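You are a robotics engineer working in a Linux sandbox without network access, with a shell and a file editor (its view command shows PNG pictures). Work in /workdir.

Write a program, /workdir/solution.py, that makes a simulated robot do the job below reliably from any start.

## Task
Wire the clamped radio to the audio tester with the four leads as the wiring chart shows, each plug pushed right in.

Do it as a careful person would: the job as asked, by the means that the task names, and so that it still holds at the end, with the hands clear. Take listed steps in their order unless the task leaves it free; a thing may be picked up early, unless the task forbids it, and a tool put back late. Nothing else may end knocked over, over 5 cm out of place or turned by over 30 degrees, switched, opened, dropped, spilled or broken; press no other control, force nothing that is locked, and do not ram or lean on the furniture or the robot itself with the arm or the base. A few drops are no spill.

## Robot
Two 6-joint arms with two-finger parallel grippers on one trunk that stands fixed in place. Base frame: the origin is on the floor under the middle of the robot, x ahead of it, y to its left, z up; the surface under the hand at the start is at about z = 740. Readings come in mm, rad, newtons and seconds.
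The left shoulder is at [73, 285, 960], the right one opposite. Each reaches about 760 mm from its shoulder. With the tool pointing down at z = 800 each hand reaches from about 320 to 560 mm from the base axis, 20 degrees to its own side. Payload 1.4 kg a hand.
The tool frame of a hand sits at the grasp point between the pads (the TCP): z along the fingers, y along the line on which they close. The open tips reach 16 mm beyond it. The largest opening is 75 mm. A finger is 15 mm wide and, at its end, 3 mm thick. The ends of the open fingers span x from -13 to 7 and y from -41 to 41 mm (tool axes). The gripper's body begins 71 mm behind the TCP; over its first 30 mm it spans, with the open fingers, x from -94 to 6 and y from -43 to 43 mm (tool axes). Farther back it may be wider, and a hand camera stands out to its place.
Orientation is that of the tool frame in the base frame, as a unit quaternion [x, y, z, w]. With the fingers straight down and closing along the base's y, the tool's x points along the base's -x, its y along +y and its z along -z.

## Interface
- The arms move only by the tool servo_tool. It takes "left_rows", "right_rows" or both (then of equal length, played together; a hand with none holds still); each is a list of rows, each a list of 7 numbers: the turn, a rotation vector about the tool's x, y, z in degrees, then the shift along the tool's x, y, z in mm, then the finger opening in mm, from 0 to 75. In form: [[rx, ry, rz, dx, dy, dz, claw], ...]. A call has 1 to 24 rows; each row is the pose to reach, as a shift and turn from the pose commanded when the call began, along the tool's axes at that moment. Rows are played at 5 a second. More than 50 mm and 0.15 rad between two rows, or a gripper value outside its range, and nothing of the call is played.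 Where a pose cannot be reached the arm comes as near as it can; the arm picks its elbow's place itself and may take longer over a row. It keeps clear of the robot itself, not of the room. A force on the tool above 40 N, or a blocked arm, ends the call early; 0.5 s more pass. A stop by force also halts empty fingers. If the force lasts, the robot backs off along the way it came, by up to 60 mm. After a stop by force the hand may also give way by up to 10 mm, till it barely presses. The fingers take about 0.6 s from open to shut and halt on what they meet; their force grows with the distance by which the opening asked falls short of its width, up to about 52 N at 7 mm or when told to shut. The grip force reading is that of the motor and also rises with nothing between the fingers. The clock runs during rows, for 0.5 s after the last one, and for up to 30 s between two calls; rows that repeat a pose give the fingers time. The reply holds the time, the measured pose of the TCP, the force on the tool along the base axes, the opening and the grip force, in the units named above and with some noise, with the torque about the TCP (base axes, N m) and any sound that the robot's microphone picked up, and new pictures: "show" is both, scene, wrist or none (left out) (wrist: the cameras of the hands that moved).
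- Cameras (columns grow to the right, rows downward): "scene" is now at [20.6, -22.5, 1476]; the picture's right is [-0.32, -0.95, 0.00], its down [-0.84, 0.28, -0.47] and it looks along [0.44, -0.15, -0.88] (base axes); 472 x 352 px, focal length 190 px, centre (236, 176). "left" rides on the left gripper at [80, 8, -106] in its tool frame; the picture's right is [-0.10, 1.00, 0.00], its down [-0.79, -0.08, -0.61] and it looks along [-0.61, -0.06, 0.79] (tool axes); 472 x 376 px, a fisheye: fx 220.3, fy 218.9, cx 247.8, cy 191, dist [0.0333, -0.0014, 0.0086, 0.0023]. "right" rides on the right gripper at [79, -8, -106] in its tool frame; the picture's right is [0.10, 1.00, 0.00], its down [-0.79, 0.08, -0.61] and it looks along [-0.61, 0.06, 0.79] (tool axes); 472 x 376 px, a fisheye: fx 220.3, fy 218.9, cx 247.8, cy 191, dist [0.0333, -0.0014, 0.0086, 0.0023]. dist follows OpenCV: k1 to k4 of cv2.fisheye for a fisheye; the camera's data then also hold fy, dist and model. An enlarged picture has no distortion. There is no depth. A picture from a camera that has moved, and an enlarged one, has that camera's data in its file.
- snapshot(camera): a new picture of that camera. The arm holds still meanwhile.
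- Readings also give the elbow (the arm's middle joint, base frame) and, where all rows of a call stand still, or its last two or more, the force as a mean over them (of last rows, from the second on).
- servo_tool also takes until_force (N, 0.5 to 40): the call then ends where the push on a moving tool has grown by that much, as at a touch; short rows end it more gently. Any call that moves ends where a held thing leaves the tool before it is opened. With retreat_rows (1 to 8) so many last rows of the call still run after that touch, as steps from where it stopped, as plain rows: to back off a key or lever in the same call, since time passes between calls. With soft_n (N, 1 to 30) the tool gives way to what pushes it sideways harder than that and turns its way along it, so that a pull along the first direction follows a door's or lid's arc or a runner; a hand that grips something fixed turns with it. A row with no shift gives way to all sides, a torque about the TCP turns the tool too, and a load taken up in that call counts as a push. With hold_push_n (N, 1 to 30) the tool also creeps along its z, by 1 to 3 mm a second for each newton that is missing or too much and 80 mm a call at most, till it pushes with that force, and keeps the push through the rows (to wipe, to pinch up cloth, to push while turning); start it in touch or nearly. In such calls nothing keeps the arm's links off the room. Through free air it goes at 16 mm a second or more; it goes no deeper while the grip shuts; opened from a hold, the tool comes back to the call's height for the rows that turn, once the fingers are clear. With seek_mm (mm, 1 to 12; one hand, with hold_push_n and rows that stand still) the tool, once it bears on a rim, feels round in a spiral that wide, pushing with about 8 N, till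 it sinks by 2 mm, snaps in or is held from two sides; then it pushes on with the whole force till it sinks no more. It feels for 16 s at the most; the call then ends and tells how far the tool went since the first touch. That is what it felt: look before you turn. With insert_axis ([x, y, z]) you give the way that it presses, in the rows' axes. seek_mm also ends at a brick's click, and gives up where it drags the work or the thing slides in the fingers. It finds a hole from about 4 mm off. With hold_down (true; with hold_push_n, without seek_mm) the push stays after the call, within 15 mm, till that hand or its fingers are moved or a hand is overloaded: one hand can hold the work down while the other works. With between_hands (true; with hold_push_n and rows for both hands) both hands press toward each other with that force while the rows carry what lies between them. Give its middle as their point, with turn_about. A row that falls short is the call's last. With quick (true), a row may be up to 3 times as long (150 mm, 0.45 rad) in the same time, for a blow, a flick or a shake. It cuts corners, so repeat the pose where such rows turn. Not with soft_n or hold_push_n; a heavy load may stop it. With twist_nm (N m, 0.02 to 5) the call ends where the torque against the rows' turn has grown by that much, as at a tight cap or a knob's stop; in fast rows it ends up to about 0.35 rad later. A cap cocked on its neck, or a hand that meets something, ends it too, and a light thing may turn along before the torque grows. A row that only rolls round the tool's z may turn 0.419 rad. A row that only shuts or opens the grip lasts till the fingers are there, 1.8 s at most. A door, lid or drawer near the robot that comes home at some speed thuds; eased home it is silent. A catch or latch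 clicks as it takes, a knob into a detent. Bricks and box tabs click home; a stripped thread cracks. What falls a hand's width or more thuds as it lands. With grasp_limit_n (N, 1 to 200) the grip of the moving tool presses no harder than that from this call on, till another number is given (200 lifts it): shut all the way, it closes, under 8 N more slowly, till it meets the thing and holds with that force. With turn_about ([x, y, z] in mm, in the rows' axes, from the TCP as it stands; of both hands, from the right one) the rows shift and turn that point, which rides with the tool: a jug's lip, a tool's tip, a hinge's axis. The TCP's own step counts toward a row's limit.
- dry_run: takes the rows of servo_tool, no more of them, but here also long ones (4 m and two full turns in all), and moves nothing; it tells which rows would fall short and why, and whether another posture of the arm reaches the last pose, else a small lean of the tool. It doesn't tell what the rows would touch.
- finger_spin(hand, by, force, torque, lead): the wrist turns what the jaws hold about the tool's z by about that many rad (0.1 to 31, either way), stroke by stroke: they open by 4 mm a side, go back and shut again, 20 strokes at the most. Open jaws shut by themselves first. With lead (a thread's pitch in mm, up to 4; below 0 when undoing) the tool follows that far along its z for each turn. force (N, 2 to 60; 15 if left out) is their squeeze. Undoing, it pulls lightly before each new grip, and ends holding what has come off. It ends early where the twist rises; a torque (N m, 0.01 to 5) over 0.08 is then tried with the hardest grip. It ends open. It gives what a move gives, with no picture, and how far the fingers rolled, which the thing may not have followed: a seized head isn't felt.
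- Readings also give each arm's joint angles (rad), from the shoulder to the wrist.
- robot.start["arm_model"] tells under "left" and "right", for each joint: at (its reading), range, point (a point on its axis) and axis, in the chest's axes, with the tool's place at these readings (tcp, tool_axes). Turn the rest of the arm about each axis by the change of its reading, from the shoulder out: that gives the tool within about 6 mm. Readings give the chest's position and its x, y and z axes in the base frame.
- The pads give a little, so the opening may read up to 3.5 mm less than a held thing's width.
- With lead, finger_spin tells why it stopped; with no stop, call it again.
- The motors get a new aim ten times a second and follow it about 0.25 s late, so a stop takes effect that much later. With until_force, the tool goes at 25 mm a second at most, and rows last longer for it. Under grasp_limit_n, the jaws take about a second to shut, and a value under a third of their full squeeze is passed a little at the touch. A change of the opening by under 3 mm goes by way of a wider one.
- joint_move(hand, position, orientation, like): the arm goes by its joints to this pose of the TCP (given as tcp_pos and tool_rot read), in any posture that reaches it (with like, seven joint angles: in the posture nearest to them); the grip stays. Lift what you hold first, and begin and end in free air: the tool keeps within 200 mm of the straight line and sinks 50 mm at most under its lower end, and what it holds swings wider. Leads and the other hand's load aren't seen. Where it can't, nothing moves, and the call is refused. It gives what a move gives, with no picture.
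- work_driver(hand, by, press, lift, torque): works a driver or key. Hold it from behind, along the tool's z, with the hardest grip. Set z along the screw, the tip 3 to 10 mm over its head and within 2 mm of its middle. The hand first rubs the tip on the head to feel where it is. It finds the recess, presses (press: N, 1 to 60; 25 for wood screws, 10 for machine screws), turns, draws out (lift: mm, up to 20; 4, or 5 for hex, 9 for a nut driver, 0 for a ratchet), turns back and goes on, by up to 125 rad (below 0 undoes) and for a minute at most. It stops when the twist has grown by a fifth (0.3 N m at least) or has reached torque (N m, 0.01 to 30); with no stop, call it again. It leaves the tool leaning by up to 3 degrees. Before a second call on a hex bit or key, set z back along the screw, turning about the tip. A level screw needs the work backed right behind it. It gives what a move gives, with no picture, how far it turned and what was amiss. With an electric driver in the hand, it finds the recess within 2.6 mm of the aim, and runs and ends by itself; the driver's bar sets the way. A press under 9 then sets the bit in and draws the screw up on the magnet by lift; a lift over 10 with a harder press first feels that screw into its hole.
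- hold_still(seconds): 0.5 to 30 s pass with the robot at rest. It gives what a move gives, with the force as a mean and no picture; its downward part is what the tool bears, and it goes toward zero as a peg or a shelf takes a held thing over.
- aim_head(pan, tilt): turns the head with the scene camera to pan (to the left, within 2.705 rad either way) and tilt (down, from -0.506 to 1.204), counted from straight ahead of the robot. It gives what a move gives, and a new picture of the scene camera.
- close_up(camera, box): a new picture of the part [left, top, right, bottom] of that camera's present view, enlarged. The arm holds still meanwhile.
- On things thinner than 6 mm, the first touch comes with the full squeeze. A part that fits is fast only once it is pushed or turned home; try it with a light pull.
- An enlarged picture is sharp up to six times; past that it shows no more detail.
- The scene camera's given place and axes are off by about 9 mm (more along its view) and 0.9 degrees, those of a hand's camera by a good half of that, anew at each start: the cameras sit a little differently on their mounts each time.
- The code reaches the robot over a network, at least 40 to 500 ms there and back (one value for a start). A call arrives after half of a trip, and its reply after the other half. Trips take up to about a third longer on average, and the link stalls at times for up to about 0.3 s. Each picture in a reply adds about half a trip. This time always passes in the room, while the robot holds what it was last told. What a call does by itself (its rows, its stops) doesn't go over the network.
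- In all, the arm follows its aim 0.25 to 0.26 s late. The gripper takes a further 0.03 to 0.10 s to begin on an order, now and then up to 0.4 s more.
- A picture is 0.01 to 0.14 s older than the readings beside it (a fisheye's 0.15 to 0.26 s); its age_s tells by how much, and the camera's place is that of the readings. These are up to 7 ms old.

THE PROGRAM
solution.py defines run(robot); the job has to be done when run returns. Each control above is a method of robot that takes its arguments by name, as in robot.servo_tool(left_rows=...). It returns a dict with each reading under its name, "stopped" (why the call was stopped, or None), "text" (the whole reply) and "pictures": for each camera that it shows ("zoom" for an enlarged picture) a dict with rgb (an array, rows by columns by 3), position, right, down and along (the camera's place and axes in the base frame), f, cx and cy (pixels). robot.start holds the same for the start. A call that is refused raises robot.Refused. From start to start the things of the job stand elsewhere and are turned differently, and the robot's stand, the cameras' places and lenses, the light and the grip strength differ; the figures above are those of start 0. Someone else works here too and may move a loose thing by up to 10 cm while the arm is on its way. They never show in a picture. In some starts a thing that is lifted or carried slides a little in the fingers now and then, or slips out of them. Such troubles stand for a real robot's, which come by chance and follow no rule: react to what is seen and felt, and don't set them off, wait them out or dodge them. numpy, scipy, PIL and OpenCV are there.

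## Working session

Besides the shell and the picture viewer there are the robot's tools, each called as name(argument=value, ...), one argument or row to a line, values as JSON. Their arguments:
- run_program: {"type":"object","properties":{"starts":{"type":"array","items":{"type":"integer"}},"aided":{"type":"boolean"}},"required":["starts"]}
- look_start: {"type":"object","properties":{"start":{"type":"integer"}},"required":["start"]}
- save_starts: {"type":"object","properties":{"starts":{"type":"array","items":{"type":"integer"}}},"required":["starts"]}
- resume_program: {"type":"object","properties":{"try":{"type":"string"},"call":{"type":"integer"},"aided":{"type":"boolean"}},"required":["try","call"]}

Start 0 reads:
t: 0.0
left_tcp_pos: [271.8, 6.1, 986.0]
left_tool_rot: [0.001, 1.0, -0.006, -0.001]
left_force: [0.3, 0.0, -0.6]
left_wrist_torque: [0.0, 0.02, -0.01]
left_finger_gap: 74.9
left_grasp_force: 0.1
left_joint angles: [0.85, 0.461, 0.0, 1.234, 1.44, 1.562, 0.848]
left_elbow: [150.0, 197.0, 1196.8]
right_tcp_pos: [286.7, -271.9, 983.9]
right_tool_rot: [0.001, 1.0, -0.003, 0.0]
right_force: [-0.3, -0.3, -0.2]
right_wrist_torque: [-0.01, 0.01, -0.06]
right_finger_gap: 74.9
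right_grasp_force: 0.1
right_joint angles: [0.105, 0.0, 0.0, 1.81, 1.332, 1.576, 0.108]
right_elbow: [80.0, -297.9, 1224.0]
chest position: [0.1, 0.2, 959.9]
chest axes: [[1.0, 0.0, 0.0], [0.0, 1.0, 0.0], [0.0, 0.0, 1.0]]
head pan, tilt: [-0.325, 1.082]
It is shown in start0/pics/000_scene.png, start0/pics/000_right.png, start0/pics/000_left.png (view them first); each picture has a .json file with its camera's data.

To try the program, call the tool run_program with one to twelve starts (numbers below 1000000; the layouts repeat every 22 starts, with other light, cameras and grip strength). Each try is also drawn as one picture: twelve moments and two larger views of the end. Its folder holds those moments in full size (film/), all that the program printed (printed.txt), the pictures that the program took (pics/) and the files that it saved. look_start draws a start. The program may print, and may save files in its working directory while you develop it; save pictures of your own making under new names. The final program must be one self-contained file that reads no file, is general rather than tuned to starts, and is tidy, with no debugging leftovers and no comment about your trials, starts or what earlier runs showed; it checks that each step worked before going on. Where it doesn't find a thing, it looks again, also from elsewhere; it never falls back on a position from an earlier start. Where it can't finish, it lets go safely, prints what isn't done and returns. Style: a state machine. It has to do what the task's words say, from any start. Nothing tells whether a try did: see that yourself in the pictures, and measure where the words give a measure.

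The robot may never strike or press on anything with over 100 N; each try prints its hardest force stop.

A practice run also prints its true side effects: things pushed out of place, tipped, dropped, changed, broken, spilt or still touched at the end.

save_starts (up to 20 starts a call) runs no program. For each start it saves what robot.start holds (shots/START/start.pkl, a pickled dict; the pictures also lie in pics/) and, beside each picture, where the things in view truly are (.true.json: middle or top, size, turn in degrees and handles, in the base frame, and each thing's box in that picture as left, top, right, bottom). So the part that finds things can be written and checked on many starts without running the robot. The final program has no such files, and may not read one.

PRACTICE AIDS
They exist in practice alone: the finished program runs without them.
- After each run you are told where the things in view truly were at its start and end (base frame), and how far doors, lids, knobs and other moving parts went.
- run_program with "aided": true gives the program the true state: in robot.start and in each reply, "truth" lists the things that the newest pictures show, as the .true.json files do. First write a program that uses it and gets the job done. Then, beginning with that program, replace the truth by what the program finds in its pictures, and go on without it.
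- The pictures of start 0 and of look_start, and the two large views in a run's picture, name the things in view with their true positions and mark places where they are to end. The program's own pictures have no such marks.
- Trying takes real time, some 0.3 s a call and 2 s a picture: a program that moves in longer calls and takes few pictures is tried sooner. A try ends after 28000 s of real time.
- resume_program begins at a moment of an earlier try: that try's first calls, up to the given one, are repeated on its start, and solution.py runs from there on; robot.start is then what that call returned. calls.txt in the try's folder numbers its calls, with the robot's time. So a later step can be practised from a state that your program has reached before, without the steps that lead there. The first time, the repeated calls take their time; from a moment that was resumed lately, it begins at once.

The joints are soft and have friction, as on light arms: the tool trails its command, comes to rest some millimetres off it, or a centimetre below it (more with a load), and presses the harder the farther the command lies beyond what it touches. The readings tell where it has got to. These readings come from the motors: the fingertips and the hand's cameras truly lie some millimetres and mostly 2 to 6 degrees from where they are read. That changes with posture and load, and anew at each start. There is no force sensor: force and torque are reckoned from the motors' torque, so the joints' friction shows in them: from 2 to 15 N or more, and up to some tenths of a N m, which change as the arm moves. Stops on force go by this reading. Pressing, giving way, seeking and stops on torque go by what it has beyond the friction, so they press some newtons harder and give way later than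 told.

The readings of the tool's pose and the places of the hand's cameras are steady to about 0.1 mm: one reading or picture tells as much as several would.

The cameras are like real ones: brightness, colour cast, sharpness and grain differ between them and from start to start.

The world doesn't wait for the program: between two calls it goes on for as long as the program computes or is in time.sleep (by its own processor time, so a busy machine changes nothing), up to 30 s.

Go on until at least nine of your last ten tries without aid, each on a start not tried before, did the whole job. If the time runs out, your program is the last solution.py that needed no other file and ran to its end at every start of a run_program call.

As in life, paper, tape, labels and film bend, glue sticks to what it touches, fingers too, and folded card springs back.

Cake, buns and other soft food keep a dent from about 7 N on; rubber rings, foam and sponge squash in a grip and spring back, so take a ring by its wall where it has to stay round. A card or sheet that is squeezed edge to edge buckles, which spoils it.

```bash
cd /workdir; ls -laR . | head -50; cat start0/pics/*.json; nproc; free -g; python3 -c "import cv2, scipy, numpy; print(cv2.__version__, scipy.__version__, numpy.__version__)"
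```

```text
.:
total 16
drwxr-xr-x  4 agent agent 4096 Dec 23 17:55 .
drwxr-xr-x 22 root  root  4096 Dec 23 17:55 ..
drwxr-xr-x  2 agent agent 4096 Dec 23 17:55 pics
drwxr-xr-x  3 agent agent 4096 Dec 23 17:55 start0

./pics:
total 8
drwxr-xr-x 2 agent agent 4096 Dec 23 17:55 .
drwxr-xr-x 4 agent agent 4096 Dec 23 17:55 ..

./start0:
total 12
drwxr-xr-x 3 agent agent 4096 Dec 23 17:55 .
drwxr-xr-x 4 agent agent 4096 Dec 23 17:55 ..
drwxr-xr-x 2 agent agent 4096 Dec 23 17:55 pics

./start0/pics:
total 760
drwxr-xr-x 2 agent agent   4096 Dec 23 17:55 .
drwxr-xr-x 3 agent agent   4096 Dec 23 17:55 ..
-rw-r--r-- 1 agent agent    270 Jan  1  1970 000_left.json
-rw-r--r-- 1 agent agent 265559 Jan  1  1970 000_left.png
-rw-r--r-- 1 agent agent    273 Jan  1  1970 000_right.json
-rw-r--r-- 1 agent agent 250887 Jan  1  1970 000_right.png
-rw-r--r-- 1 agent agent    193 Jan  1  1970 000_scene.json
-rw-r--r-- 1 agent agent 235639 Jan  1  1970 000_scene.png
{"position": [193.2, 15.1, 1091.1], "right": [0.0995, 0.9949, -0.0132], "down": [0.7877, -0.0706, 0.612], "along": [0.6081, -0.0713, -0.7907], "f": 220.3, "cx": 247.8, "cy": 191.0, "fy": 218.9, "dist": [0.0333, -0.0014, 0.0086, 0.0023], "model": "fisheye", "age_s": 0.2}{"position": [206.6, -278.6, 1089.9], "right": [-0.0954, 0.9955, -0.0062], "down": [0.7871, 0.0793, 0.6117], "along": [0.6094, 0.0535, -0.791], "f": 220.3, "cx": 247.8, "cy": 191.0, "fy": 218.9, "dist": [0.0333, -0.0014, 0.0086, 0.0023], "model": "fisheye", "age_s": 0.252}{"position": [20.6, -22.5, 1476.0], "right": [-0.3191, -0.9477, 0.0], "down": [-0.837, 0.2818, -0.469], "along": [0.4444, -0.1497, -0.8832], "f": 189.6, "cx": 236.0, "cy": 176.0, "age_s": 0.04}2
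               total        used        free      shared  buff/cache   available
Mem:               3           0           3           0           0           3
Swap:              0           0           0
4.12.0 1.16.1 2.3.5
```

View /workdir/start0/pics/000_scene.png

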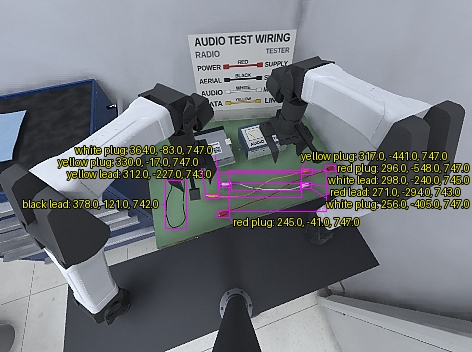

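View /workdir/start0/pics/000_right.png

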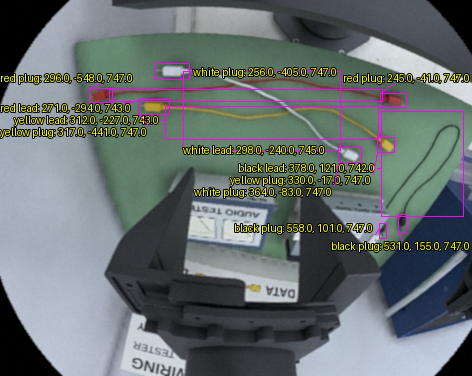

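View /workdir/start0/pics/000_left.png

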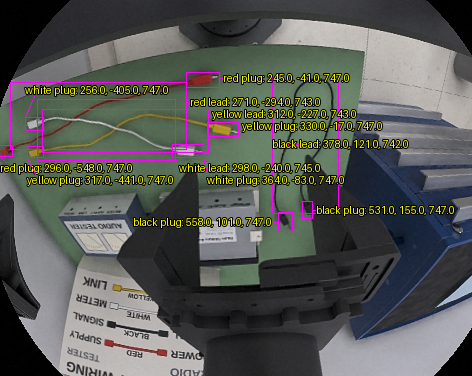

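save_starts(
  starts=[0,1,2,3,4,5,6,7,8,9,10,11,12,13,14,15,16,17,18,19],
)

```text
shots/0: start.pkl, pics/000_scene.true.json, pics/000_right.true.json, pics/000_left.true.json
shots/1: start.pkl, pics/000_scene.true.json, pics/000_right.true.json, pics/000_left.true.json
shots/2: start.pkl, pics/000_scene.true.json, pics/000_right.true.json, pics/000_left.true.json
shots/3: start.pkl, pics/000_scene.true.json, pics/000_right.true.json, pics/000_left.true.json
shots/4: start.pkl, pics/000_scene.true.json, pics/000_right.true.json, pics/000_left.true.json
shots/5: start.pkl, pics/000_scene.true.json, pics/000_right.true.json, pics/000_left.true.json
shots/6: start.pkl, pics/000_scene.true.json, pics/000_right.true.json, pics/000_left.true.json
shots/7: start.pkl, pics/000_scene.true.json, pics/000_right.true.json, pics/000_left.true.json
shots/8: start.pkl, pics/000_scene.true.json, pics/000_right.true.json, pics/000_left.true.json
shots/9: start.pkl, pics/000_scene.true.json, pics/000_right.true.json, pics/000_left.true.json
shots/10: start.pkl, pics/000_scene.true.json, pics/000_right.true.json, pics/000_left.true.json
shots/11: start.pkl, pics/000_scene.true.json, pics/000_right.true.json, pics/000_left.true.json
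shots/12: start.pkl, pics/000_scene.true.json, pics/000_right.true.json, pics/000_left.true.json
shots/13: start.pkl, pics/000_scene.true.json, pics/000_right.true.json, pics/000_left.true.json
shots/14: start.pkl, pics/000_scene.true.json, pics/000_right.true.json, pics/000_left.true.json
shots/15: start.pkl, pics/000_scene.true.json, pics/000_right.true.json, pics/000_left.true.json
shots/16: start.pkl, pics/000_scene.true.json, pics/000_right.true.json, pics/000_left.true.json
shots/17: start.pkl, pics/000_scene.true.json, pics/000_right.true.json, pics/000_left.true.json
shots/18: start.pkl, pics/000_scene.true.json, pics/000_right.true.json, pics/000_left.true.json
shots/19: start.pkl, pics/000_scene.true.json, pics/000_right.true.json, pics/000_left.true.json
```

look_start(
  start=1,
)

```text
t: 0.0
left_tcp_pos: [317.3, 101.1, 985.1]
left_tool_rot: [0.002, 1.0, -0.003, 0.0]
left_force: [-0.2, 0.8, 0.8]
left_wrist_torque: [-0.02, 0.0, -0.03]
left_finger_gap: 75.0
left_grasp_force: 0.0
left_joint angles: [0.581, 0.342, 0.0, 1.403, 1.395, 1.566, 0.578]
left_elbow: [151.1, 240.0, 1209.0]
right_tcp_pos: [299.6, -144.3, 984.4]
right_tool_rot: [-0.001, 1.0, 0.004, -0.001]
right_force: [-0.8, 0.7, -0.7]
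right_wrist_torque: [0.01, 0.01, 0.02]
right_finger_gap: 75.0
right_grasp_force: 0.1
right_joint angles: [0.499, 0.194, 0.0, 1.595, 1.351, 1.564, 0.497]
right_elbow: [121.9, -266.0, 1218.9]
chest position: [-0.2, -0.1, 959.8]
chest axes: [[1.0, 0.0, 0.0], [0.0, 1.0, 0.0], [0.0, 0.0, 1.0]]
head pan, tilt: [-0.031, 1.096]
pictures: runs/002_start1/pics/000_scene.png, runs/002_start1/pics/000_right.png, runs/002_start1/pics/000_left.png
```

```bash
cd /workdir; cat shots/0/pics/000_scene.true.json; echo; python3 -c "
import pickle
d=pickle.load(open('shots/0/start.pkl','rb'))
for k,v in d.items():
    if k=='pictures':
        for c,p in v.items(): print(c,{kk:(vv.shape if hasattr(vv,'shape') and kk=='rgb' else vv) for kk,vv in p.items()})
    else: print(k,':',v)
"; ls -R runs | head
```

```text
{"time_s": 0.0, "things": [{"name": "black lead", "centre": [378.0, 121.0, 742.0], "corners": [[258.0, 162.0, 742.0], [257.0, 120.0, 742.0], [529.0, 86.0, 747.0], [502.0, 140.0, 747.0]], "top_z": 748.0, "box": [165, 180, 186, 228]}, {"name": "black plug", "centre": [531.0, 155.0, 747.0], "size": [15.0, 15.0, 70.0], "yaw": -63.0, "tilt": 90, "foot_top_z": [740.0, 755.0]}, {"name": "black plug", "centre": [558.0, 101.0, 747.0], "size": [15.0, 15.0, 70.0], "yaw": -63.0, "tilt": 90, "foot_top_z": [740.0, 755.0]}, {"name": "red lead", "centre": [271.0, -294.0, 743.0], "corners": [[247.0, -64.0, 747.0], [247.0, -64.0, 747.0], [294.0, -525.0, 747.0], [294.0, -525.0, 747.0]], "top_z": 748.0, "box": [229, 170, 326, 211]}, {"name": "red plug", "centre": [245.0, -41.0, 747.0], "size": [15.0, 15.0, 50.0], "yaw": 6.0, "tilt": 90, "foot_top_z": [740.0, 755.0], "box": [217, 210, 229, 217]}, {"name": "red plug", "centre": [296.0, -548.0, 747.0], "size": [15.0, 15.0, 50.0], "yaw": -175.0, "tilt":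 90, "foot_top_z": [740.0, 755.0], "box": [325, 165, 335, 171]}, {"name": "yellow lead", "centre": [312.0, -227.0, 743.0], "corners": [[321.0, -40.0, 747.0], [321.0, -40.0, 747.0], [318.0, -416.0, 747.0], [318.0, -416.0, 747.0]], "top_z": 748.0, "box": [218, 172, 301, 197]}, {"name": "yellow plug", "centre": [330.0, -17.0, 747.0], "size": [15.0, 15.0, 54.0], "yaw": -20.0, "tilt": 90, "foot_top_z": [740.0, 755.0], "box": [205, 194, 218, 198]}, {"name": "yellow plug", "centre": [317.0, -441.0, 747.0], "size": [15.0, 15.0, 54.0], "yaw": 178.0, "tilt": 90, "foot_top_z": [740.0, 755.0], "box": [301, 168, 312, 174]}, {"name": "white lead", "centre": [298.0, -240.0, 745.0], "corners": [[359.0, -108.0, 747.0], [256.0, -380.0, 747.0], [256.0, -380.0, 747.0], [359.0, -108.0, 747.0]], "top_z": 748.0, "box": [231, 183, 300, 190]}, {"name": "white plug", "centre": [364.0, -83.0, 747.0], "size": [15.0, 15.0, 54.0], "yaw": -12.0, "tilt": 90, "foot_top_z": [740.0, 755.0], "box": [219, 182, 231, 187]}, {"name": "white plug", "centre": [256.0, -405.0, 747.0], "size": [15.0, 15.0, 54.0], "yaw": 179.0, "tilt": 90, "foot_top_z": [740.0, 755.0], "box": [300, 182, 311, 188]}]}
stopped : None
text : t: 0.0
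left_tcp_pos: [271.8, 6.1, 986.0]
left_tool_rot: [0.001, 1.0, -0.006, -0.001]
left_force: [0.3, 0.0, -0.6]
left_wrist_torque: [0.0, 0.02, -0.01]
left_finger_gap: 74.9
left_grasp_force: 0.1
left_joint angles: [0.85, 0.461, 0.0, 1.234, 1.44, 1.562, 0.848]
left_elbow: [150.0, 197.0, 1196.8]
right_tcp_pos: [286.7, -271.9, 983.9]
right_tool_rot: [0.001, 1.0, -0.003, 0.0]
right_force: [-0.3, -0.3, -0.2]
right_wrist_torque: [-0.01, 0.01, -0.06]
right_finger_gap: 74.9
right_grasp_force: 0.1
right_joint angles: [0.105, 0.0, 0.0, 1.81, 1.332, 1.576, 0.108]
right_elbow: [80.0, -297.9, 1224.0]
chest position: [0.1, 0.2, 959.9]
chest axes: [[1.0, 0.0, 0.0], [0.0, 1.0, 0.0], [0.0, 0.0, 1.0]]
head pan, tilt: [-0.325, 1.082]
t : 0.0
left_tcp_pos : [271.8, 6.1, 986.0]
left_tool_rot : [0.001, 1.0, -0.006, -0.001]
left_force : [0.3, 0.0, -0.6]
left_wrist_torque : [0.0, 0.02, -0.01]
left_finger_gap : 74.9
left_grasp_force : 0.1
left_joint angles : [0.85, 0.461, 0.0, 1.234, 1.44, 1.562, 0.848]
left_elbow : [150.0, 197.0, 1196.8]
right_tcp_pos : [286.7, -271.9, 983.9]
right_tool_rot : [0.001, 1.0, -0.003, 0.0]
right_force : [-0.3, -0.3, -0.2]
right_wrist_torque : [-0.01, 0.01, -0.06]
right_finger_gap : 74.9
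right_grasp_force : 0.1
right_joint angles : [0.105, 0.0, 0.0, 1.81, 1.332, 1.576, 0.108]
right_elbow : [80.0, -297.9, 1224.0]
chest position : [0.1, 0.2, 959.9]
chest axes : [[1.0, 0.0, 0.0], [0.0, 1.0, 0.0], [0.0, 0.0, 1.0]]
head pan, tilt : [-0.325, 1.082]
scene {'position': array([  20.6,  -22.5, 1476. ]), 'right': array([-0.3191, -0.9477,  0.    ]), 'down': array([-0.837 ,  0.2818, -0.469 ]), 'along': array([ 0.4444, -0.1497, -0.8832]), 'f': 189.6, 'cx': 236.0, 'cy': 176.0, 'age_s': 0.04, 'rgb': (352, 472, 3)}
right {'position': array([ 206.6, -278.6, 1089.9]), 'right': array([-0.0954,  0.9955, -0.0062]), 'down': array([0.7871, 0.0793, 0.6117]), 'along': array([ 0.6094,  0.0535, -0.791 ]), 'f': 220.3, 'cx': 247.8, 'cy': 191.0, 'fy': 218.9, 'dist': array([ 0.0333, -0.0014,  0.0086,  0.0023]), 'model': 'fisheye', 'age_s': 0.252, 'rgb': (376, 472, 3)}
left {'position': array([ 193.2,   15.1, 1091.1]), 'right': array([ 0.0995,  0.9949, -0.0132]), 'down': array([ 0.7877, -0.0706,  0.612 ]), 'along': array([ 0.6081, -0.0713, -0.7907]), 'f': 220.3, 'cx': 247.8, 'cy': 191.0, 'fy': 218.9, 'dist': array([ 0.0333, -0.0014,  0.0086,  0.0023]), 'model': 'fisheye', 'age_s': 0.2, 'rgb': (376, 472, 3)}
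arm_model : {'left': {'at': [0.85067, 0.46007, 0.0, 1.23325, 1.44042, 1.56155, 0.84823], 'range': [[-2.58309, 3.01942], [-1.53589, 2.05949], [0.0, 0.0], [0.03491, 3.05433], [-1.53589, 1.53589], [0.03491, 3.10669], [-2.05949, 2.05949]], 'point': [[60.0, 300.0, -40.9], [73.2, 284.9, 0.0], [73.2, 284.9, 0.0], [150.5, 196.8, 236.6], [315.7, 8.5, 266.1], [342.1, -21.6, 192.5], [316.0, 7.7, 156.9]], 'axis': [[0.0, 0.0, -1.0], [0.7517, 0.6595, 0.0], [0.0, 0.0, 0.0], [0.7517, 0.6595, 0.0], [0.7517, 0.6595, 0.0], [0.6594, -0.7517, 0.0079], [0.0018, 0.012, 0.9999]], 'slides': [False, False, False, False, False, False, False], 'tcp': [271.8, 6.2, 25.9], 'tool_axes': [[-1.0, 0.0025, 0.0017], [0.0025, 0.9999, -0.012], [-0.0018, -0.012, -0.9999]]}, 'right': {'at': [0.10559, 0.00017, 0.0, 1.81008, 1.33204, 1.57568, 0.10786], 'range': [[-2.58309, 3.01942], [-1.53589, 2.05949], [0.0, 0.0], [0.03491, 3.05433], [-1.53589, 1.53589], [0.03491, 3.10669], [-2.05949, 2.05949]], 'point': [[60.0, -300.0, -40.9], [79.9, -297.9, 0.0], [79.9, -297.9, 0.0], [79.9, -297.9, 264.0], [330.8, -271.3, 264.2], [370.0, -267.2, 190.1], [330.7, -271.5, 154.9]], 'axis': [[0.0, 0.0, 1.0], [-0.1054, 0.9944, 0.0], [0.0, 0.0, 0.0], [-0.1054, 0.9944, 0.0], [-0.1054, 0.9944, 0.0], [-0.9944, -0.1054, 0.0008], [-0.0003, -0.0049, -1.0]], 'slides': [False, False, False, False, False, False, False], 'tcp': [286.7, -272.0, 23.9], 'tool_axes': [[-1.0, 0.0023, 0.0003], [0.0023, 1.0, -0.0049], [-0.0003, -0.0049, -1.0]]}}
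runs:
002_start1

runs/002_start1:
pics

runs/002_start1/pics:
000_left.json
000_left.png
000_right.json
```

```bash
cd /workdir; mkdir -p tmp; python3 -c "
import pickle,cv2,numpy as np
for b in range(0,20,6):
    ims=[]
    for s in range(b,min(b+6,20)):
        d=pickle.load(open(f'shots/{s}/start.pkl','rb'))
        im=d['pictures']['scene']['rgb'][:,:,::-1]
        im=cv2.resize(im[10:270,90:390],None,fx=2,fy=2,interpolation=cv2.INTER_CUBIC)
        cv2.putText(im,str(s),(5,25),0,0.8,(0,255,255),2)
        ims.append(im)
    while len(ims)<6: ims.append(ims[0]*0)
    cv2.imwrite(f'tmp/sc{b}.png',np.vstack([np.hstack(ims[:3]),np.hstack(ims[3:])]))
"
```

```text
(no output)
```

View /workdir/tmp/sc0.png

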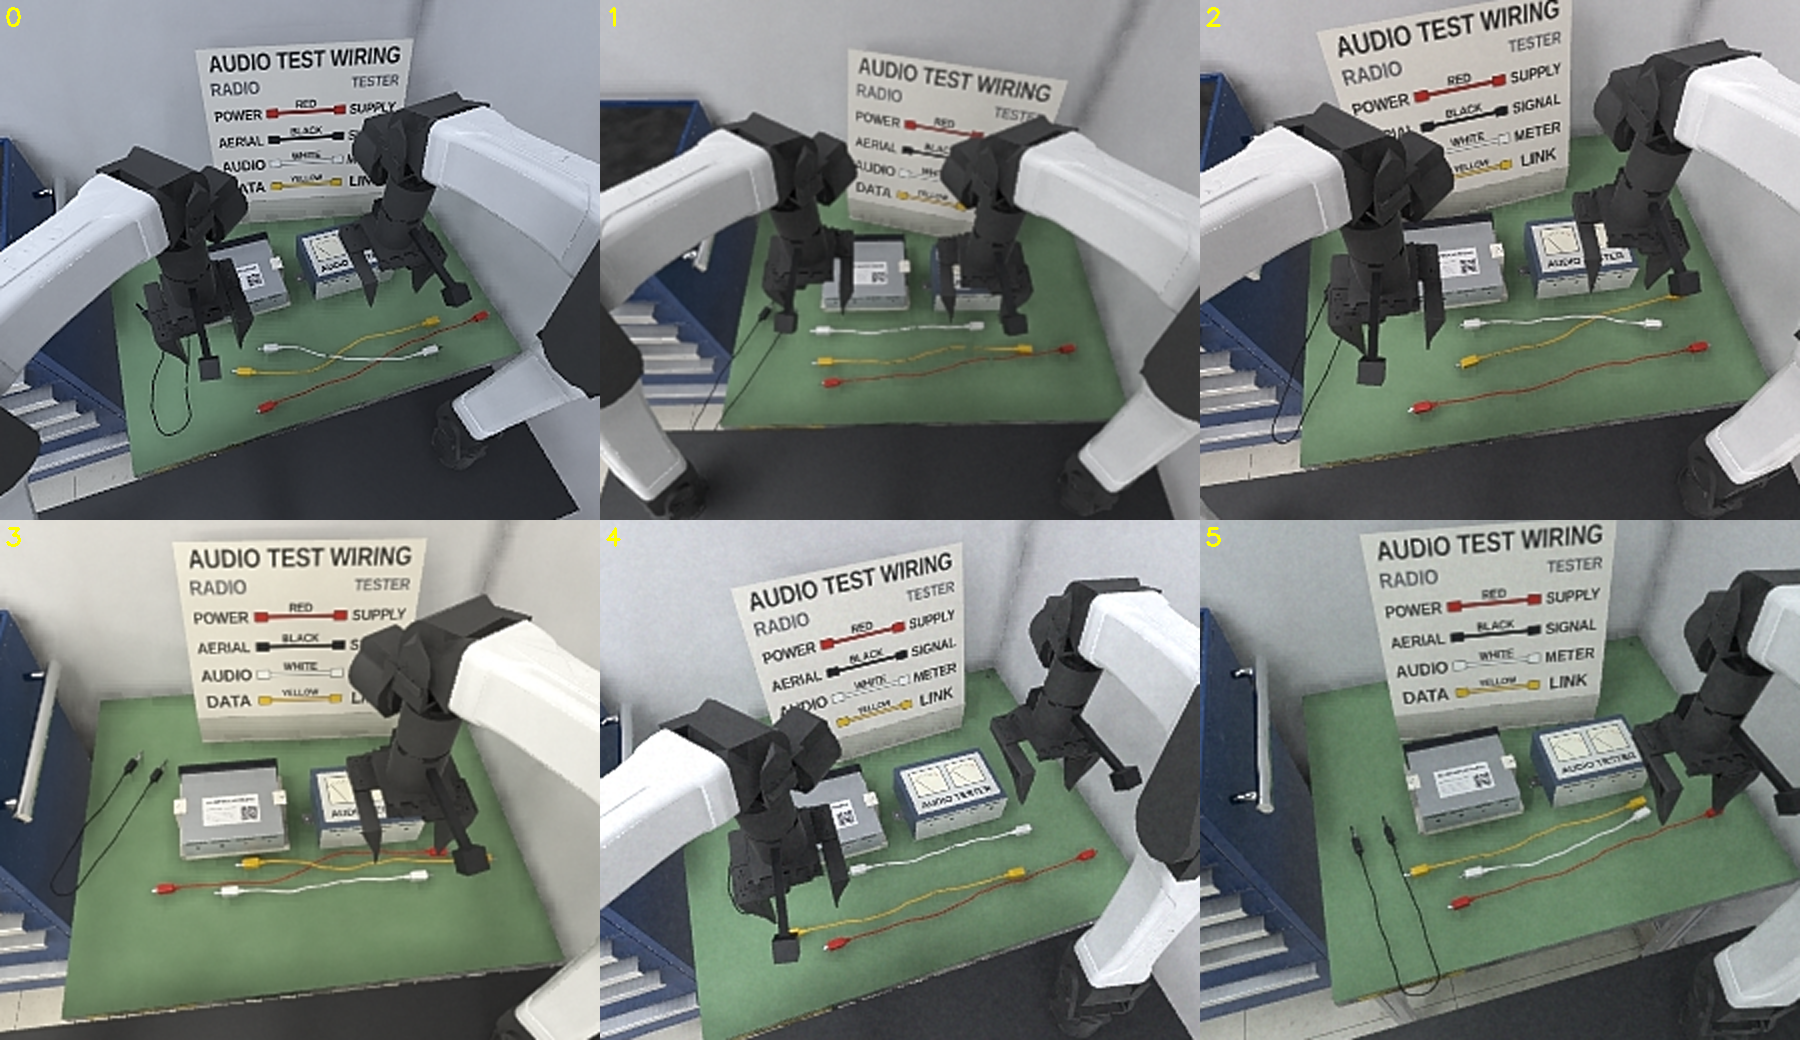

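View /workdir/tmp/sc6.png

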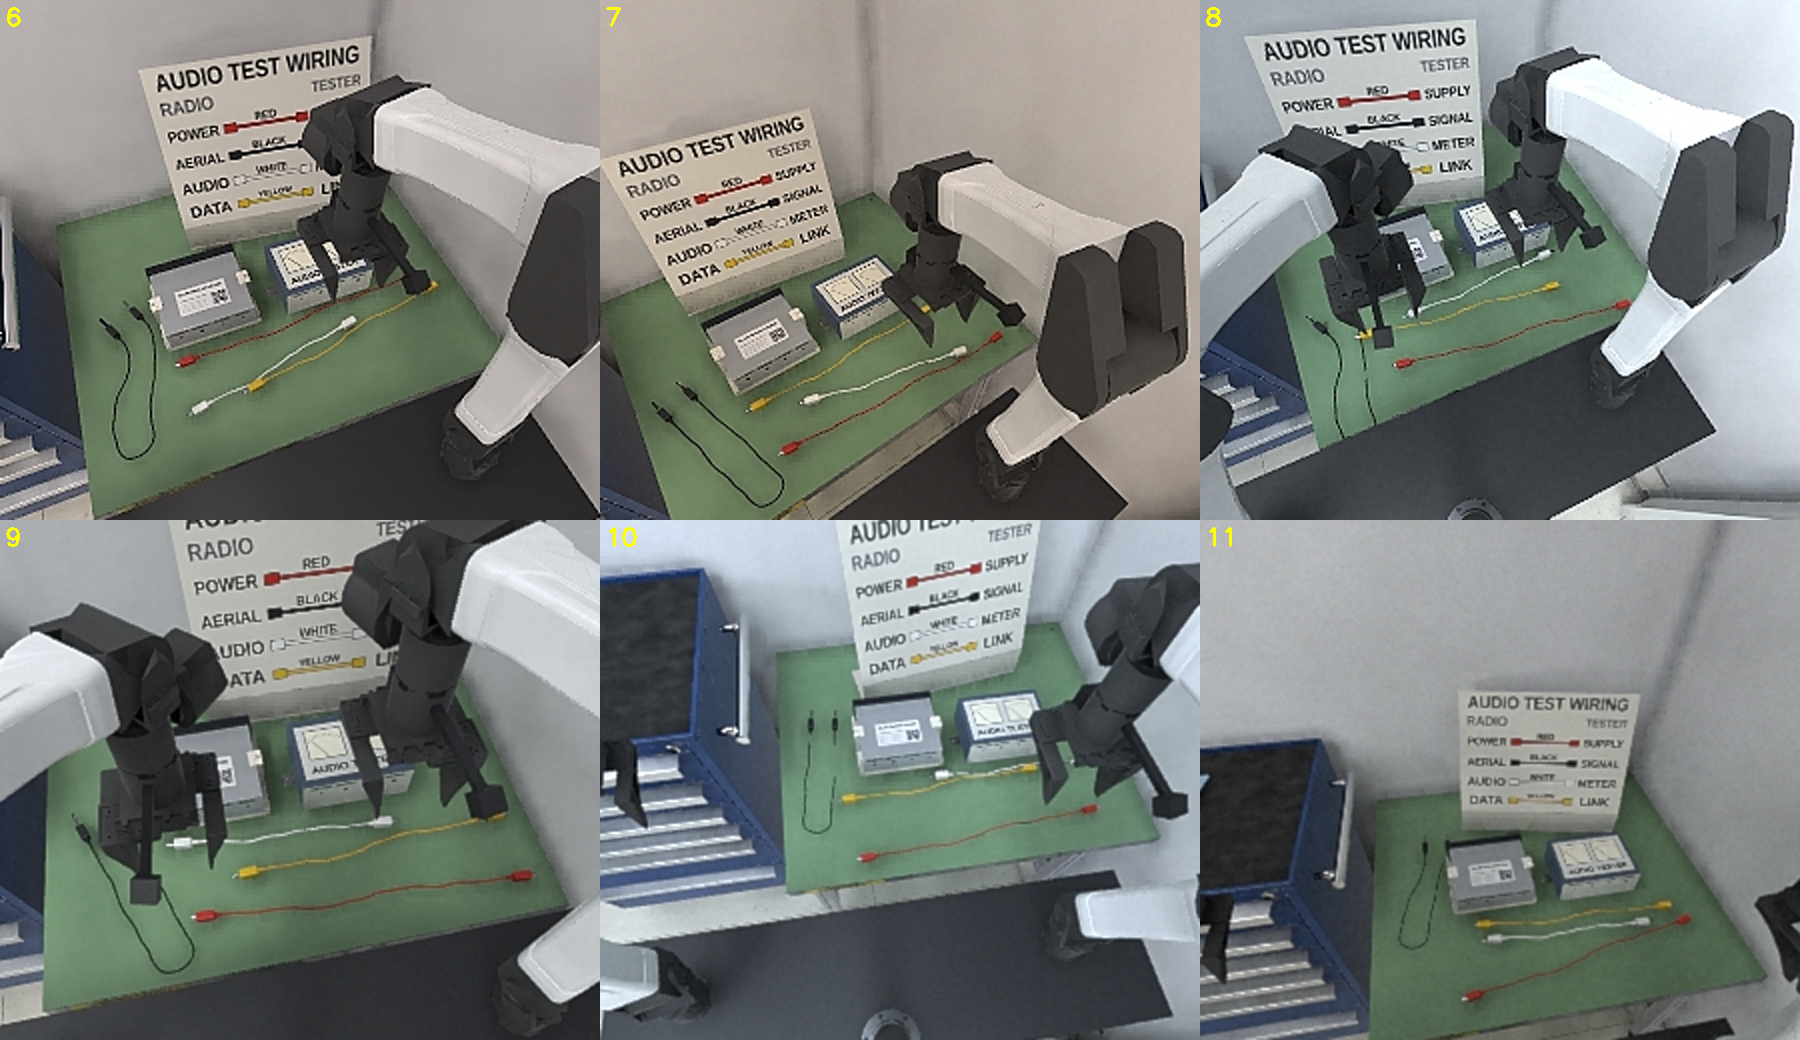

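View /workdir/tmp/sc12.png

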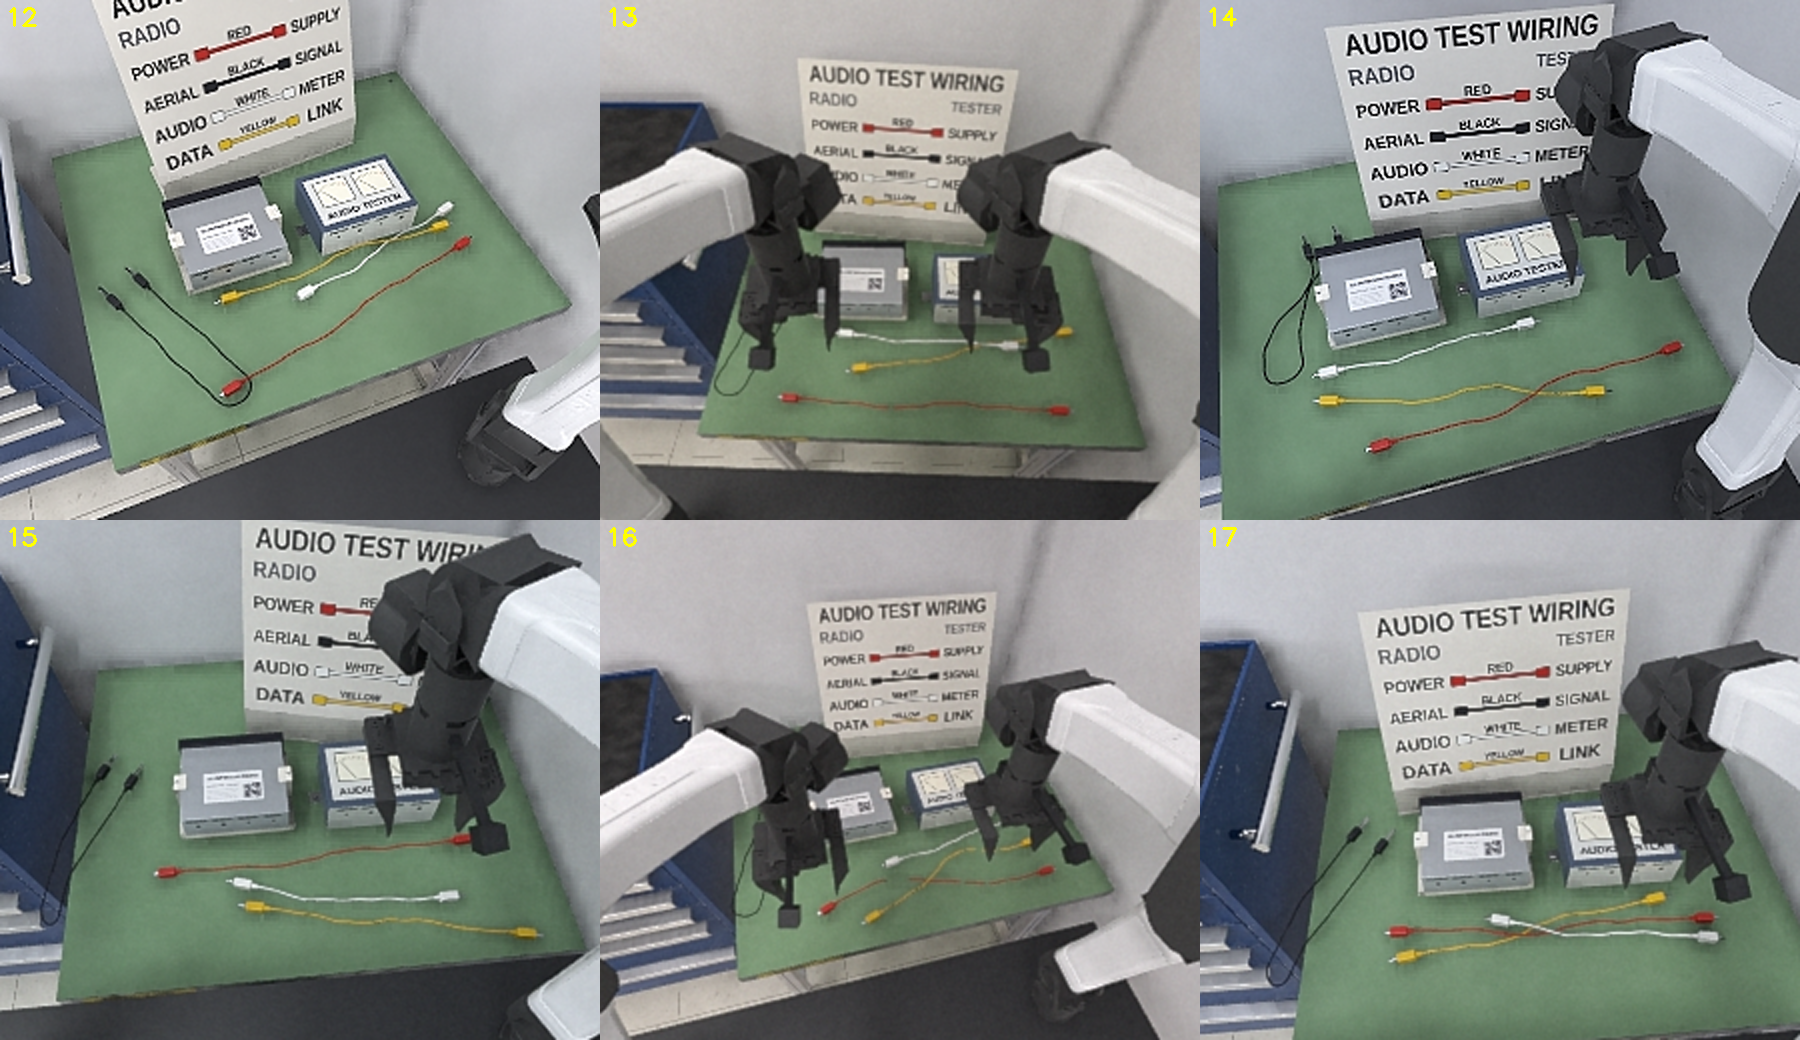

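save_starts(
  starts=[20,21],
)

```text
shots/20: start.pkl, pics/000_scene.true.json, pics/000_right.true.json, pics/000_left.true.json
shots/21: start.pkl, pics/000_scene.true.json, pics/000_right.true.json, pics/000_left.true.json
```

```bash
cd /workdir; python3 -c "
import pickle,json,numpy as np
names=set()
for s in range(22):
    d=pickle.load(open(f'shots/{s}/start.pkl','rb'))
    print('---',s,'L',d['left_tcp_pos'],'R',d['right_tcp_pos'],d['head pan, tilt'],'f',d['pictures']['scene']['f'],d['pictures']['scene']['rgb'].shape,d['pictures']['left']['f'],d['pictures']['left']['rgb'].shape,d['chest position'])
    seen={}
    for c in ['scene','left','right']:
        t=json.load(open(f'shots/{s}/pics/000_{c}.true.json'))
        for th in t['things']:
            names.add(th['name'])
            if 'plug' in th['name']:
                seen[(th['name'],tuple(th['centre']))]=th
    print('   ',' | '.join(f\"{k[0][:3]} {int(k[1][0])},{int(k[1][1])},{int(k[1][2])} {int(v['yaw'])}\" for k,v in sorted(seen.items())))
print(names)
"
```

```text
--- 0 L [271.8, 6.1, 986.0] R [286.7, -271.9, 983.9] [-0.325, 1.082] f 189.6 (352, 472, 3) 220.3 (376, 472, 3) [0.1, 0.2, 959.9]
    bla 531,155,747 -63 | bla 558,101,747 -63 | red 245,-41,747 6 | red 296,-548,747 -175 | whi 256,-405,747 179 | whi 364,-83,747 -12 | yel 317,-441,747 178 | yel 330,-17,747 -20
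--- 1 L [317.3, 101.1, 985.1] R [299.6, -144.3, 984.4] [-0.031, 1.096] f 185.5 (352, 472, 3) 220.3 (376, 472, 3) [-0.2, -0.1, 959.8]
    bla 430,210,747 -117 | bla 457,263,747 -117 | red 280,108,747 8 | red 348,-397,747 -172 | whi 402,134,747 1 | whi 407,-210,747 -179 | yel 327,125,747 2 | yel 349,-307,747 176
--- 2 L [266.7, 60.3, 985.1] R [318.9, -231.6, 984.4] [-0.147, 1.094] f 215.4 (352, 472, 3) 220.3 (376, 472, 3) [0.1, 0.0, 960.2]
    bla 514,170,747 -113 | bla 538,225,747 -114 | red 264,69,747 4 | red 303,-438,747 -176 | whi 361,-372,747 164 | whi 411,-33,747 0 | yel 336,-18,747 11 | yel 417,-444,747 -176
--- 3 L [281.1, 434.7, 982.0] R [283.8, -174.3, 1015.5] [-0.126, 1.049] f 229.8 (352, 472, 3) 220.3 (376, 472, 3) [-0.1, -0.0, 960.0]
    bla 666,185,747 -119 | bla 695,237,747 -119 | red 397,166,747 2 | red 419,-335,747 176 | whi 373,-287,747 179 | whi 379,57,747 -1 | yel 395,-415,747 175 | yel 432,15,747 2
--- 4 L [270.0, 20.2, 984.7] R [337.4, -365.0, 984.4] [-0.311, 1.042] f 220.0 (352, 472, 3) 220.3 (376, 472, 3) [0.0, -0.1, 960.1]
    bla 671,143,747 -55 | bla 706,94,747 -55 | red 292,-14,747 3 | red 314,-523,747 -177 | whi 406,-432,747 178 | whi 420,-88,747 -2 | yel 321,-375,747 177 | yel 333,59,747 -2
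--- 5 L [313.0, 365.3, 982.9] R [295.7, -357.4, 984.0] [-0.267, 1.045] f 233.1 (352, 472, 3) 220.3 (376, 472, 3) [-0.0, 0.1, 960.1]
    bla 524,105,747 -83 | bla 531,45,747 -83 | red 354,-51,747 6 | red 409,-557,747 -174 | whi 403,-84,747 0 | whi 441,-424,747 -164 | yel 432,6,747 4 | yel 467,-427,747 -173
--- 6 L [296.2, 406.7, 981.4] R [317.4, -233.1, 984.5] [-0.337, 1.065] f 205.7 (352, 472, 3) 220.3 (376, 472, 3) [0.0, -0.3, 959.9]
    bla 549,191,747 -63 | bla 576,138,747 -63 | red 419,59,747 3 | red 444,-450,747 -177 | whi 315,60,747 12 | whi 385,-277,747 -168 | yel 321,-51,747 11 | yel 401,-478,747 -169
--- 7 L [313.1, 363.8, 984.5] R [268.7, -346.8, 983.7] [-0.613, 0.948] f 195.1 (352, 472, 3) 220.3 (376, 472, 3) [-0.0, -0.1, 960.0]
    bla 556,127,747 -73 | bla 574,70,747 -73 | red 303,-561,747 -178 | red 339,-52,747 -4 | whi 321,-467,747 166 | whi 406,-134,747 -14 | yel 458,-39,747 0 | yel 460,-473,747 -180
--- 8 L [272.0, -4.2, 986.2] R [294.2, -266.5, 984.4] [-0.435, 1.145] f 182.8 (352, 472, 3) 220.3 (376, 472, 3) [-0.0, -0.1, 959.9]
    bla 454,163,747 -63 | bla 481,109,747 -63 | red 228,-486,747 173 | red 294,19,747 -7 | whi 399,-41,747 4 | whi 422,-385,747 -176 | yel 335,-359,747 173 | yel 388,71,747 -7
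--- 9 L [268.3, 58.3, 985.1] R [273.3, -191.3, 1024.4] [-0.194, 1.103] f 245.4 (352, 472, 3) 220.3 (376, 472, 3) [0.1, -0.1, 959.9]
    bla 489,263,747 -68 | bla 512,207,747 -68 | red 256,-435,747 176 | red 291,73,747 -4 | whi 397,-246,747 175 | whi 426,96,747 -5 | yel 350,-3,747 3 | yel 371,-436,747 -177
--- 10 L [311.4, 363.8, 982.2] R [241.2, -309.9, 1022.3] [-0.148, 1.196] f 181.7 (352, 472, 3) 220.3 (376, 472, 3) [-0.1, 0.1, 960.1]
    red 296,-2,747 4 | red 335,-510,747 -176 | whi 461,-541,747 175 | whi 475,-198,747 -2 | yel 445,24,747 2 | yel 461,-410,747 -179
--- 11 L [311.0, 363.8, 982.1] R [173.6, -531.5, 983.7] [-0.18, 0.853] f 189.7 (352, 472, 3) 220.3 (376, 472, 3) [0.0, -0.2, 960.0]
    red 309,-30,747 10 | red 400,-532,747 -170 | whi 411,-436,747 178 | whi 425,-92,747 -2 | yel 444,-507,747 177 | yel 464,-74,747 -3
--- 12 L [311.4, 363.9, 982.2] R [173.6, -532.6, 983.4] [-0.367, 1.093] f 235.8 (352, 472, 3) 220.3 (376, 472, 3) [0.0, 0.1, 960.0]
    bla 546,121,747 -63 | bla 572,67,747 -63 | red 308,-30,747 14 | red 430,-524,747 -166 | whi 434,-205,747 13 | whi 518,-538,747 -163 | yel 472,-75,747 1 | yel 482,-507,747 180
--- 13 L [302.2, 139.1, 984.6] R [305.8, -132.3, 984.6] [0.044, 1.038] f 200.0 (352, 472, 3) 220.3 (376, 472, 3) [-0.0, -0.1, 959.8]
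    bla 608,227,747 -107 | bla 626,284,747 -107 | red 309,-299,747 179 | red 318,211,747 -1 | whi 445,-225,748 176 | whi 465,119,747 -3 | yel 385,83,747 13 | yel 481,-340,747 -167
--- 14 L [281.7, 435.2, 984.0] R [344.7, -250.7, 984.8] [-0.257, 1.079] f 243.0 (352, 472, 3) 220.3 (376, 472, 3) [-0.0, 0.0, 959.9]
    bla 681,160,747 -83 | red 271,86,747 4 | red 308,-419,747 -175 | whi 414,150,747 1 | whi 418,-194,747 -179 | yel 268,-265,747 169 | yel 364,155,747 -13
--- 15 L [281.7, 435.3, 983.2] R [279.2, -181.4, 1030.9] [-0.094, 1.08] f 244.7 (352, 472, 3) 220.3 (376, 472, 3) [0.1, 0.1, 960.0]
    bla 593,228,747 -117 | bla 621,282,748 -117 | red 390,161,747 2 | red 405,-348,747 -178 | whi 302,-299,747 180 | whi 358,39,747 -17 | yel 228,-405,747 169 | yel 314,21,747 -11
--- 16 L [271.8, 36.7, 985.2] R [273.2, -285.5, 983.3] [-0.248, 1.019] f 186.4 (352, 472, 3) 220.3 (376, 472, 3) [-0.1, 0.2, 960.1]
    bla 658,89,747 -107 | bla 676,146,747 -107 | red 324,-463,747 -177 | red 349,33,747 22 | whi 427,-127,747 9 | whi 483,-466,747 -171 | yel 306,-55,747 20 | yel 405,-459,747 -174
--- 17 L [295.0, 406.0, 983.3] R [322.6, -226.6, 984.4] [-0.086, 0.976] f 243.6 (352, 472, 3) 220.3 (376, 472, 3) [-0.1, -0.2, 959.9]
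    bla 572,155,747 -122 | bla 604,206,747 -122 | red 374,-385,747 177 | red 388,122,747 0 | whi 339,-382,747 171 | whi 396,-44,748 -14 | yel 343,110,747 9 | yel 416,-316,747 -171
--- 18 L [271.0, -26.6, 987.0] R [330.8, -397.6, 984.0] [-0.38, 1.082] f 220.3 (352, 472, 3) 220.3 (376, 472, 3) [-0.0, 0.1, 959.9]
    bla 480,74,747 -80 | bla 490,15,747 -80 | red 282,21,747 4 | red 314,-488,747 -176 | whi 413,-61,747 8 | whi 463,-402,747 -172 | yel 373,-63,747 4 | yel 400,-497,747 -176
--- 19 L [272.2, 26.6, 985.3] R [272.3, -192.6, 1024.3] [-0.035, 1.087] f 204.3 (352, 472, 3) 220.3 (376, 472, 3) [0.1, -0.0, 960.0]
    bla 484,144,747 -117 | bla 511,197,747 -117 | red 455,-478,747 177 | red 479,31,747 -3 | whi 400,-91,747 1 | whi 403,-435,747 -179 | yel 320,90,747 9 | yel 390,-339,747 -171
--- 20 L [279.9, 438.5, 981.8] R [299.5, -144.9, 984.4] [-0.007, 1.035] f 214.4 (352, 472, 3) 220.3 (376, 472, 3) [-0.1, 0.3, 959.9]
    bla 506,187,747 -118 | bla 535,240,747 -118 | red 381,-439,747 169 | red 470,56,747 -5 | whi 431,95,747 -5 | whi 449,-244,747 176 | yel 380,82,747 5 | yel 419,-350,748 -175
--- 21 L [272.4, 5.7, 986.0] R [306.6, -252.5, 1026.7] [-0.239, 1.023] f 242.7 (352, 472, 3) 220.3 (376, 472, 3) [-0.1, 0.2, 960.1]
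    bla 617,95,747 -110 | bla 638,151,747 -110 | red 334,68,747 1 | red 341,-441,747 -179 | whi 447,-88,747 4 | whi 473,-431,747 -176 | yel 366,4,747 4 | yel 395,-429,747 -176
{'black plug', 'black lead', 'yellow lead', 'yellow plug', 'white lead', 'wiring chart', 'red lead', 'red plug', 'white plug', 'top tool cabinet drawer', 'second tool cabinet drawer'}
```

```bash
cd /workdir; cat > solution.py <<'EOF'
import numpy as np, cv2, pickle
from scipy.spatial.transform import Rotation as Rot
def run(robot):
    s=robot.start
    print(s.get('truth'))
    r=robot.close_up(camera='scene',box=[150,90,330,225])
    print(r['text'])
    print({k:v for k,v in r['pictures']['zoom'].items() if k!='rgb'}, r['pictures']['zoom']['rgb'].shape)
    r=robot.close_up(camera='scene',box=[190,130,270,190])
    print({k:v for k,v in r['pictures']['zoom'].items() if k!='rgb'}, r['pictures']['zoom']['rgb'].shape)
    r=robot.close_up(camera='scene',box=[240,120,320,180])
    r=robot.close_up(camera='scene',box=[160,170,240,230])
    r=robot.close_up(camera='right',box=[120,50,380,250])
    print({k:v for k,v in r['pictures']['zoom'].items() if k!='rgb'}, r['pictures']['zoom']['rgb'].shape)
    print(r.keys())
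EOF
```

```text
(no output)
```

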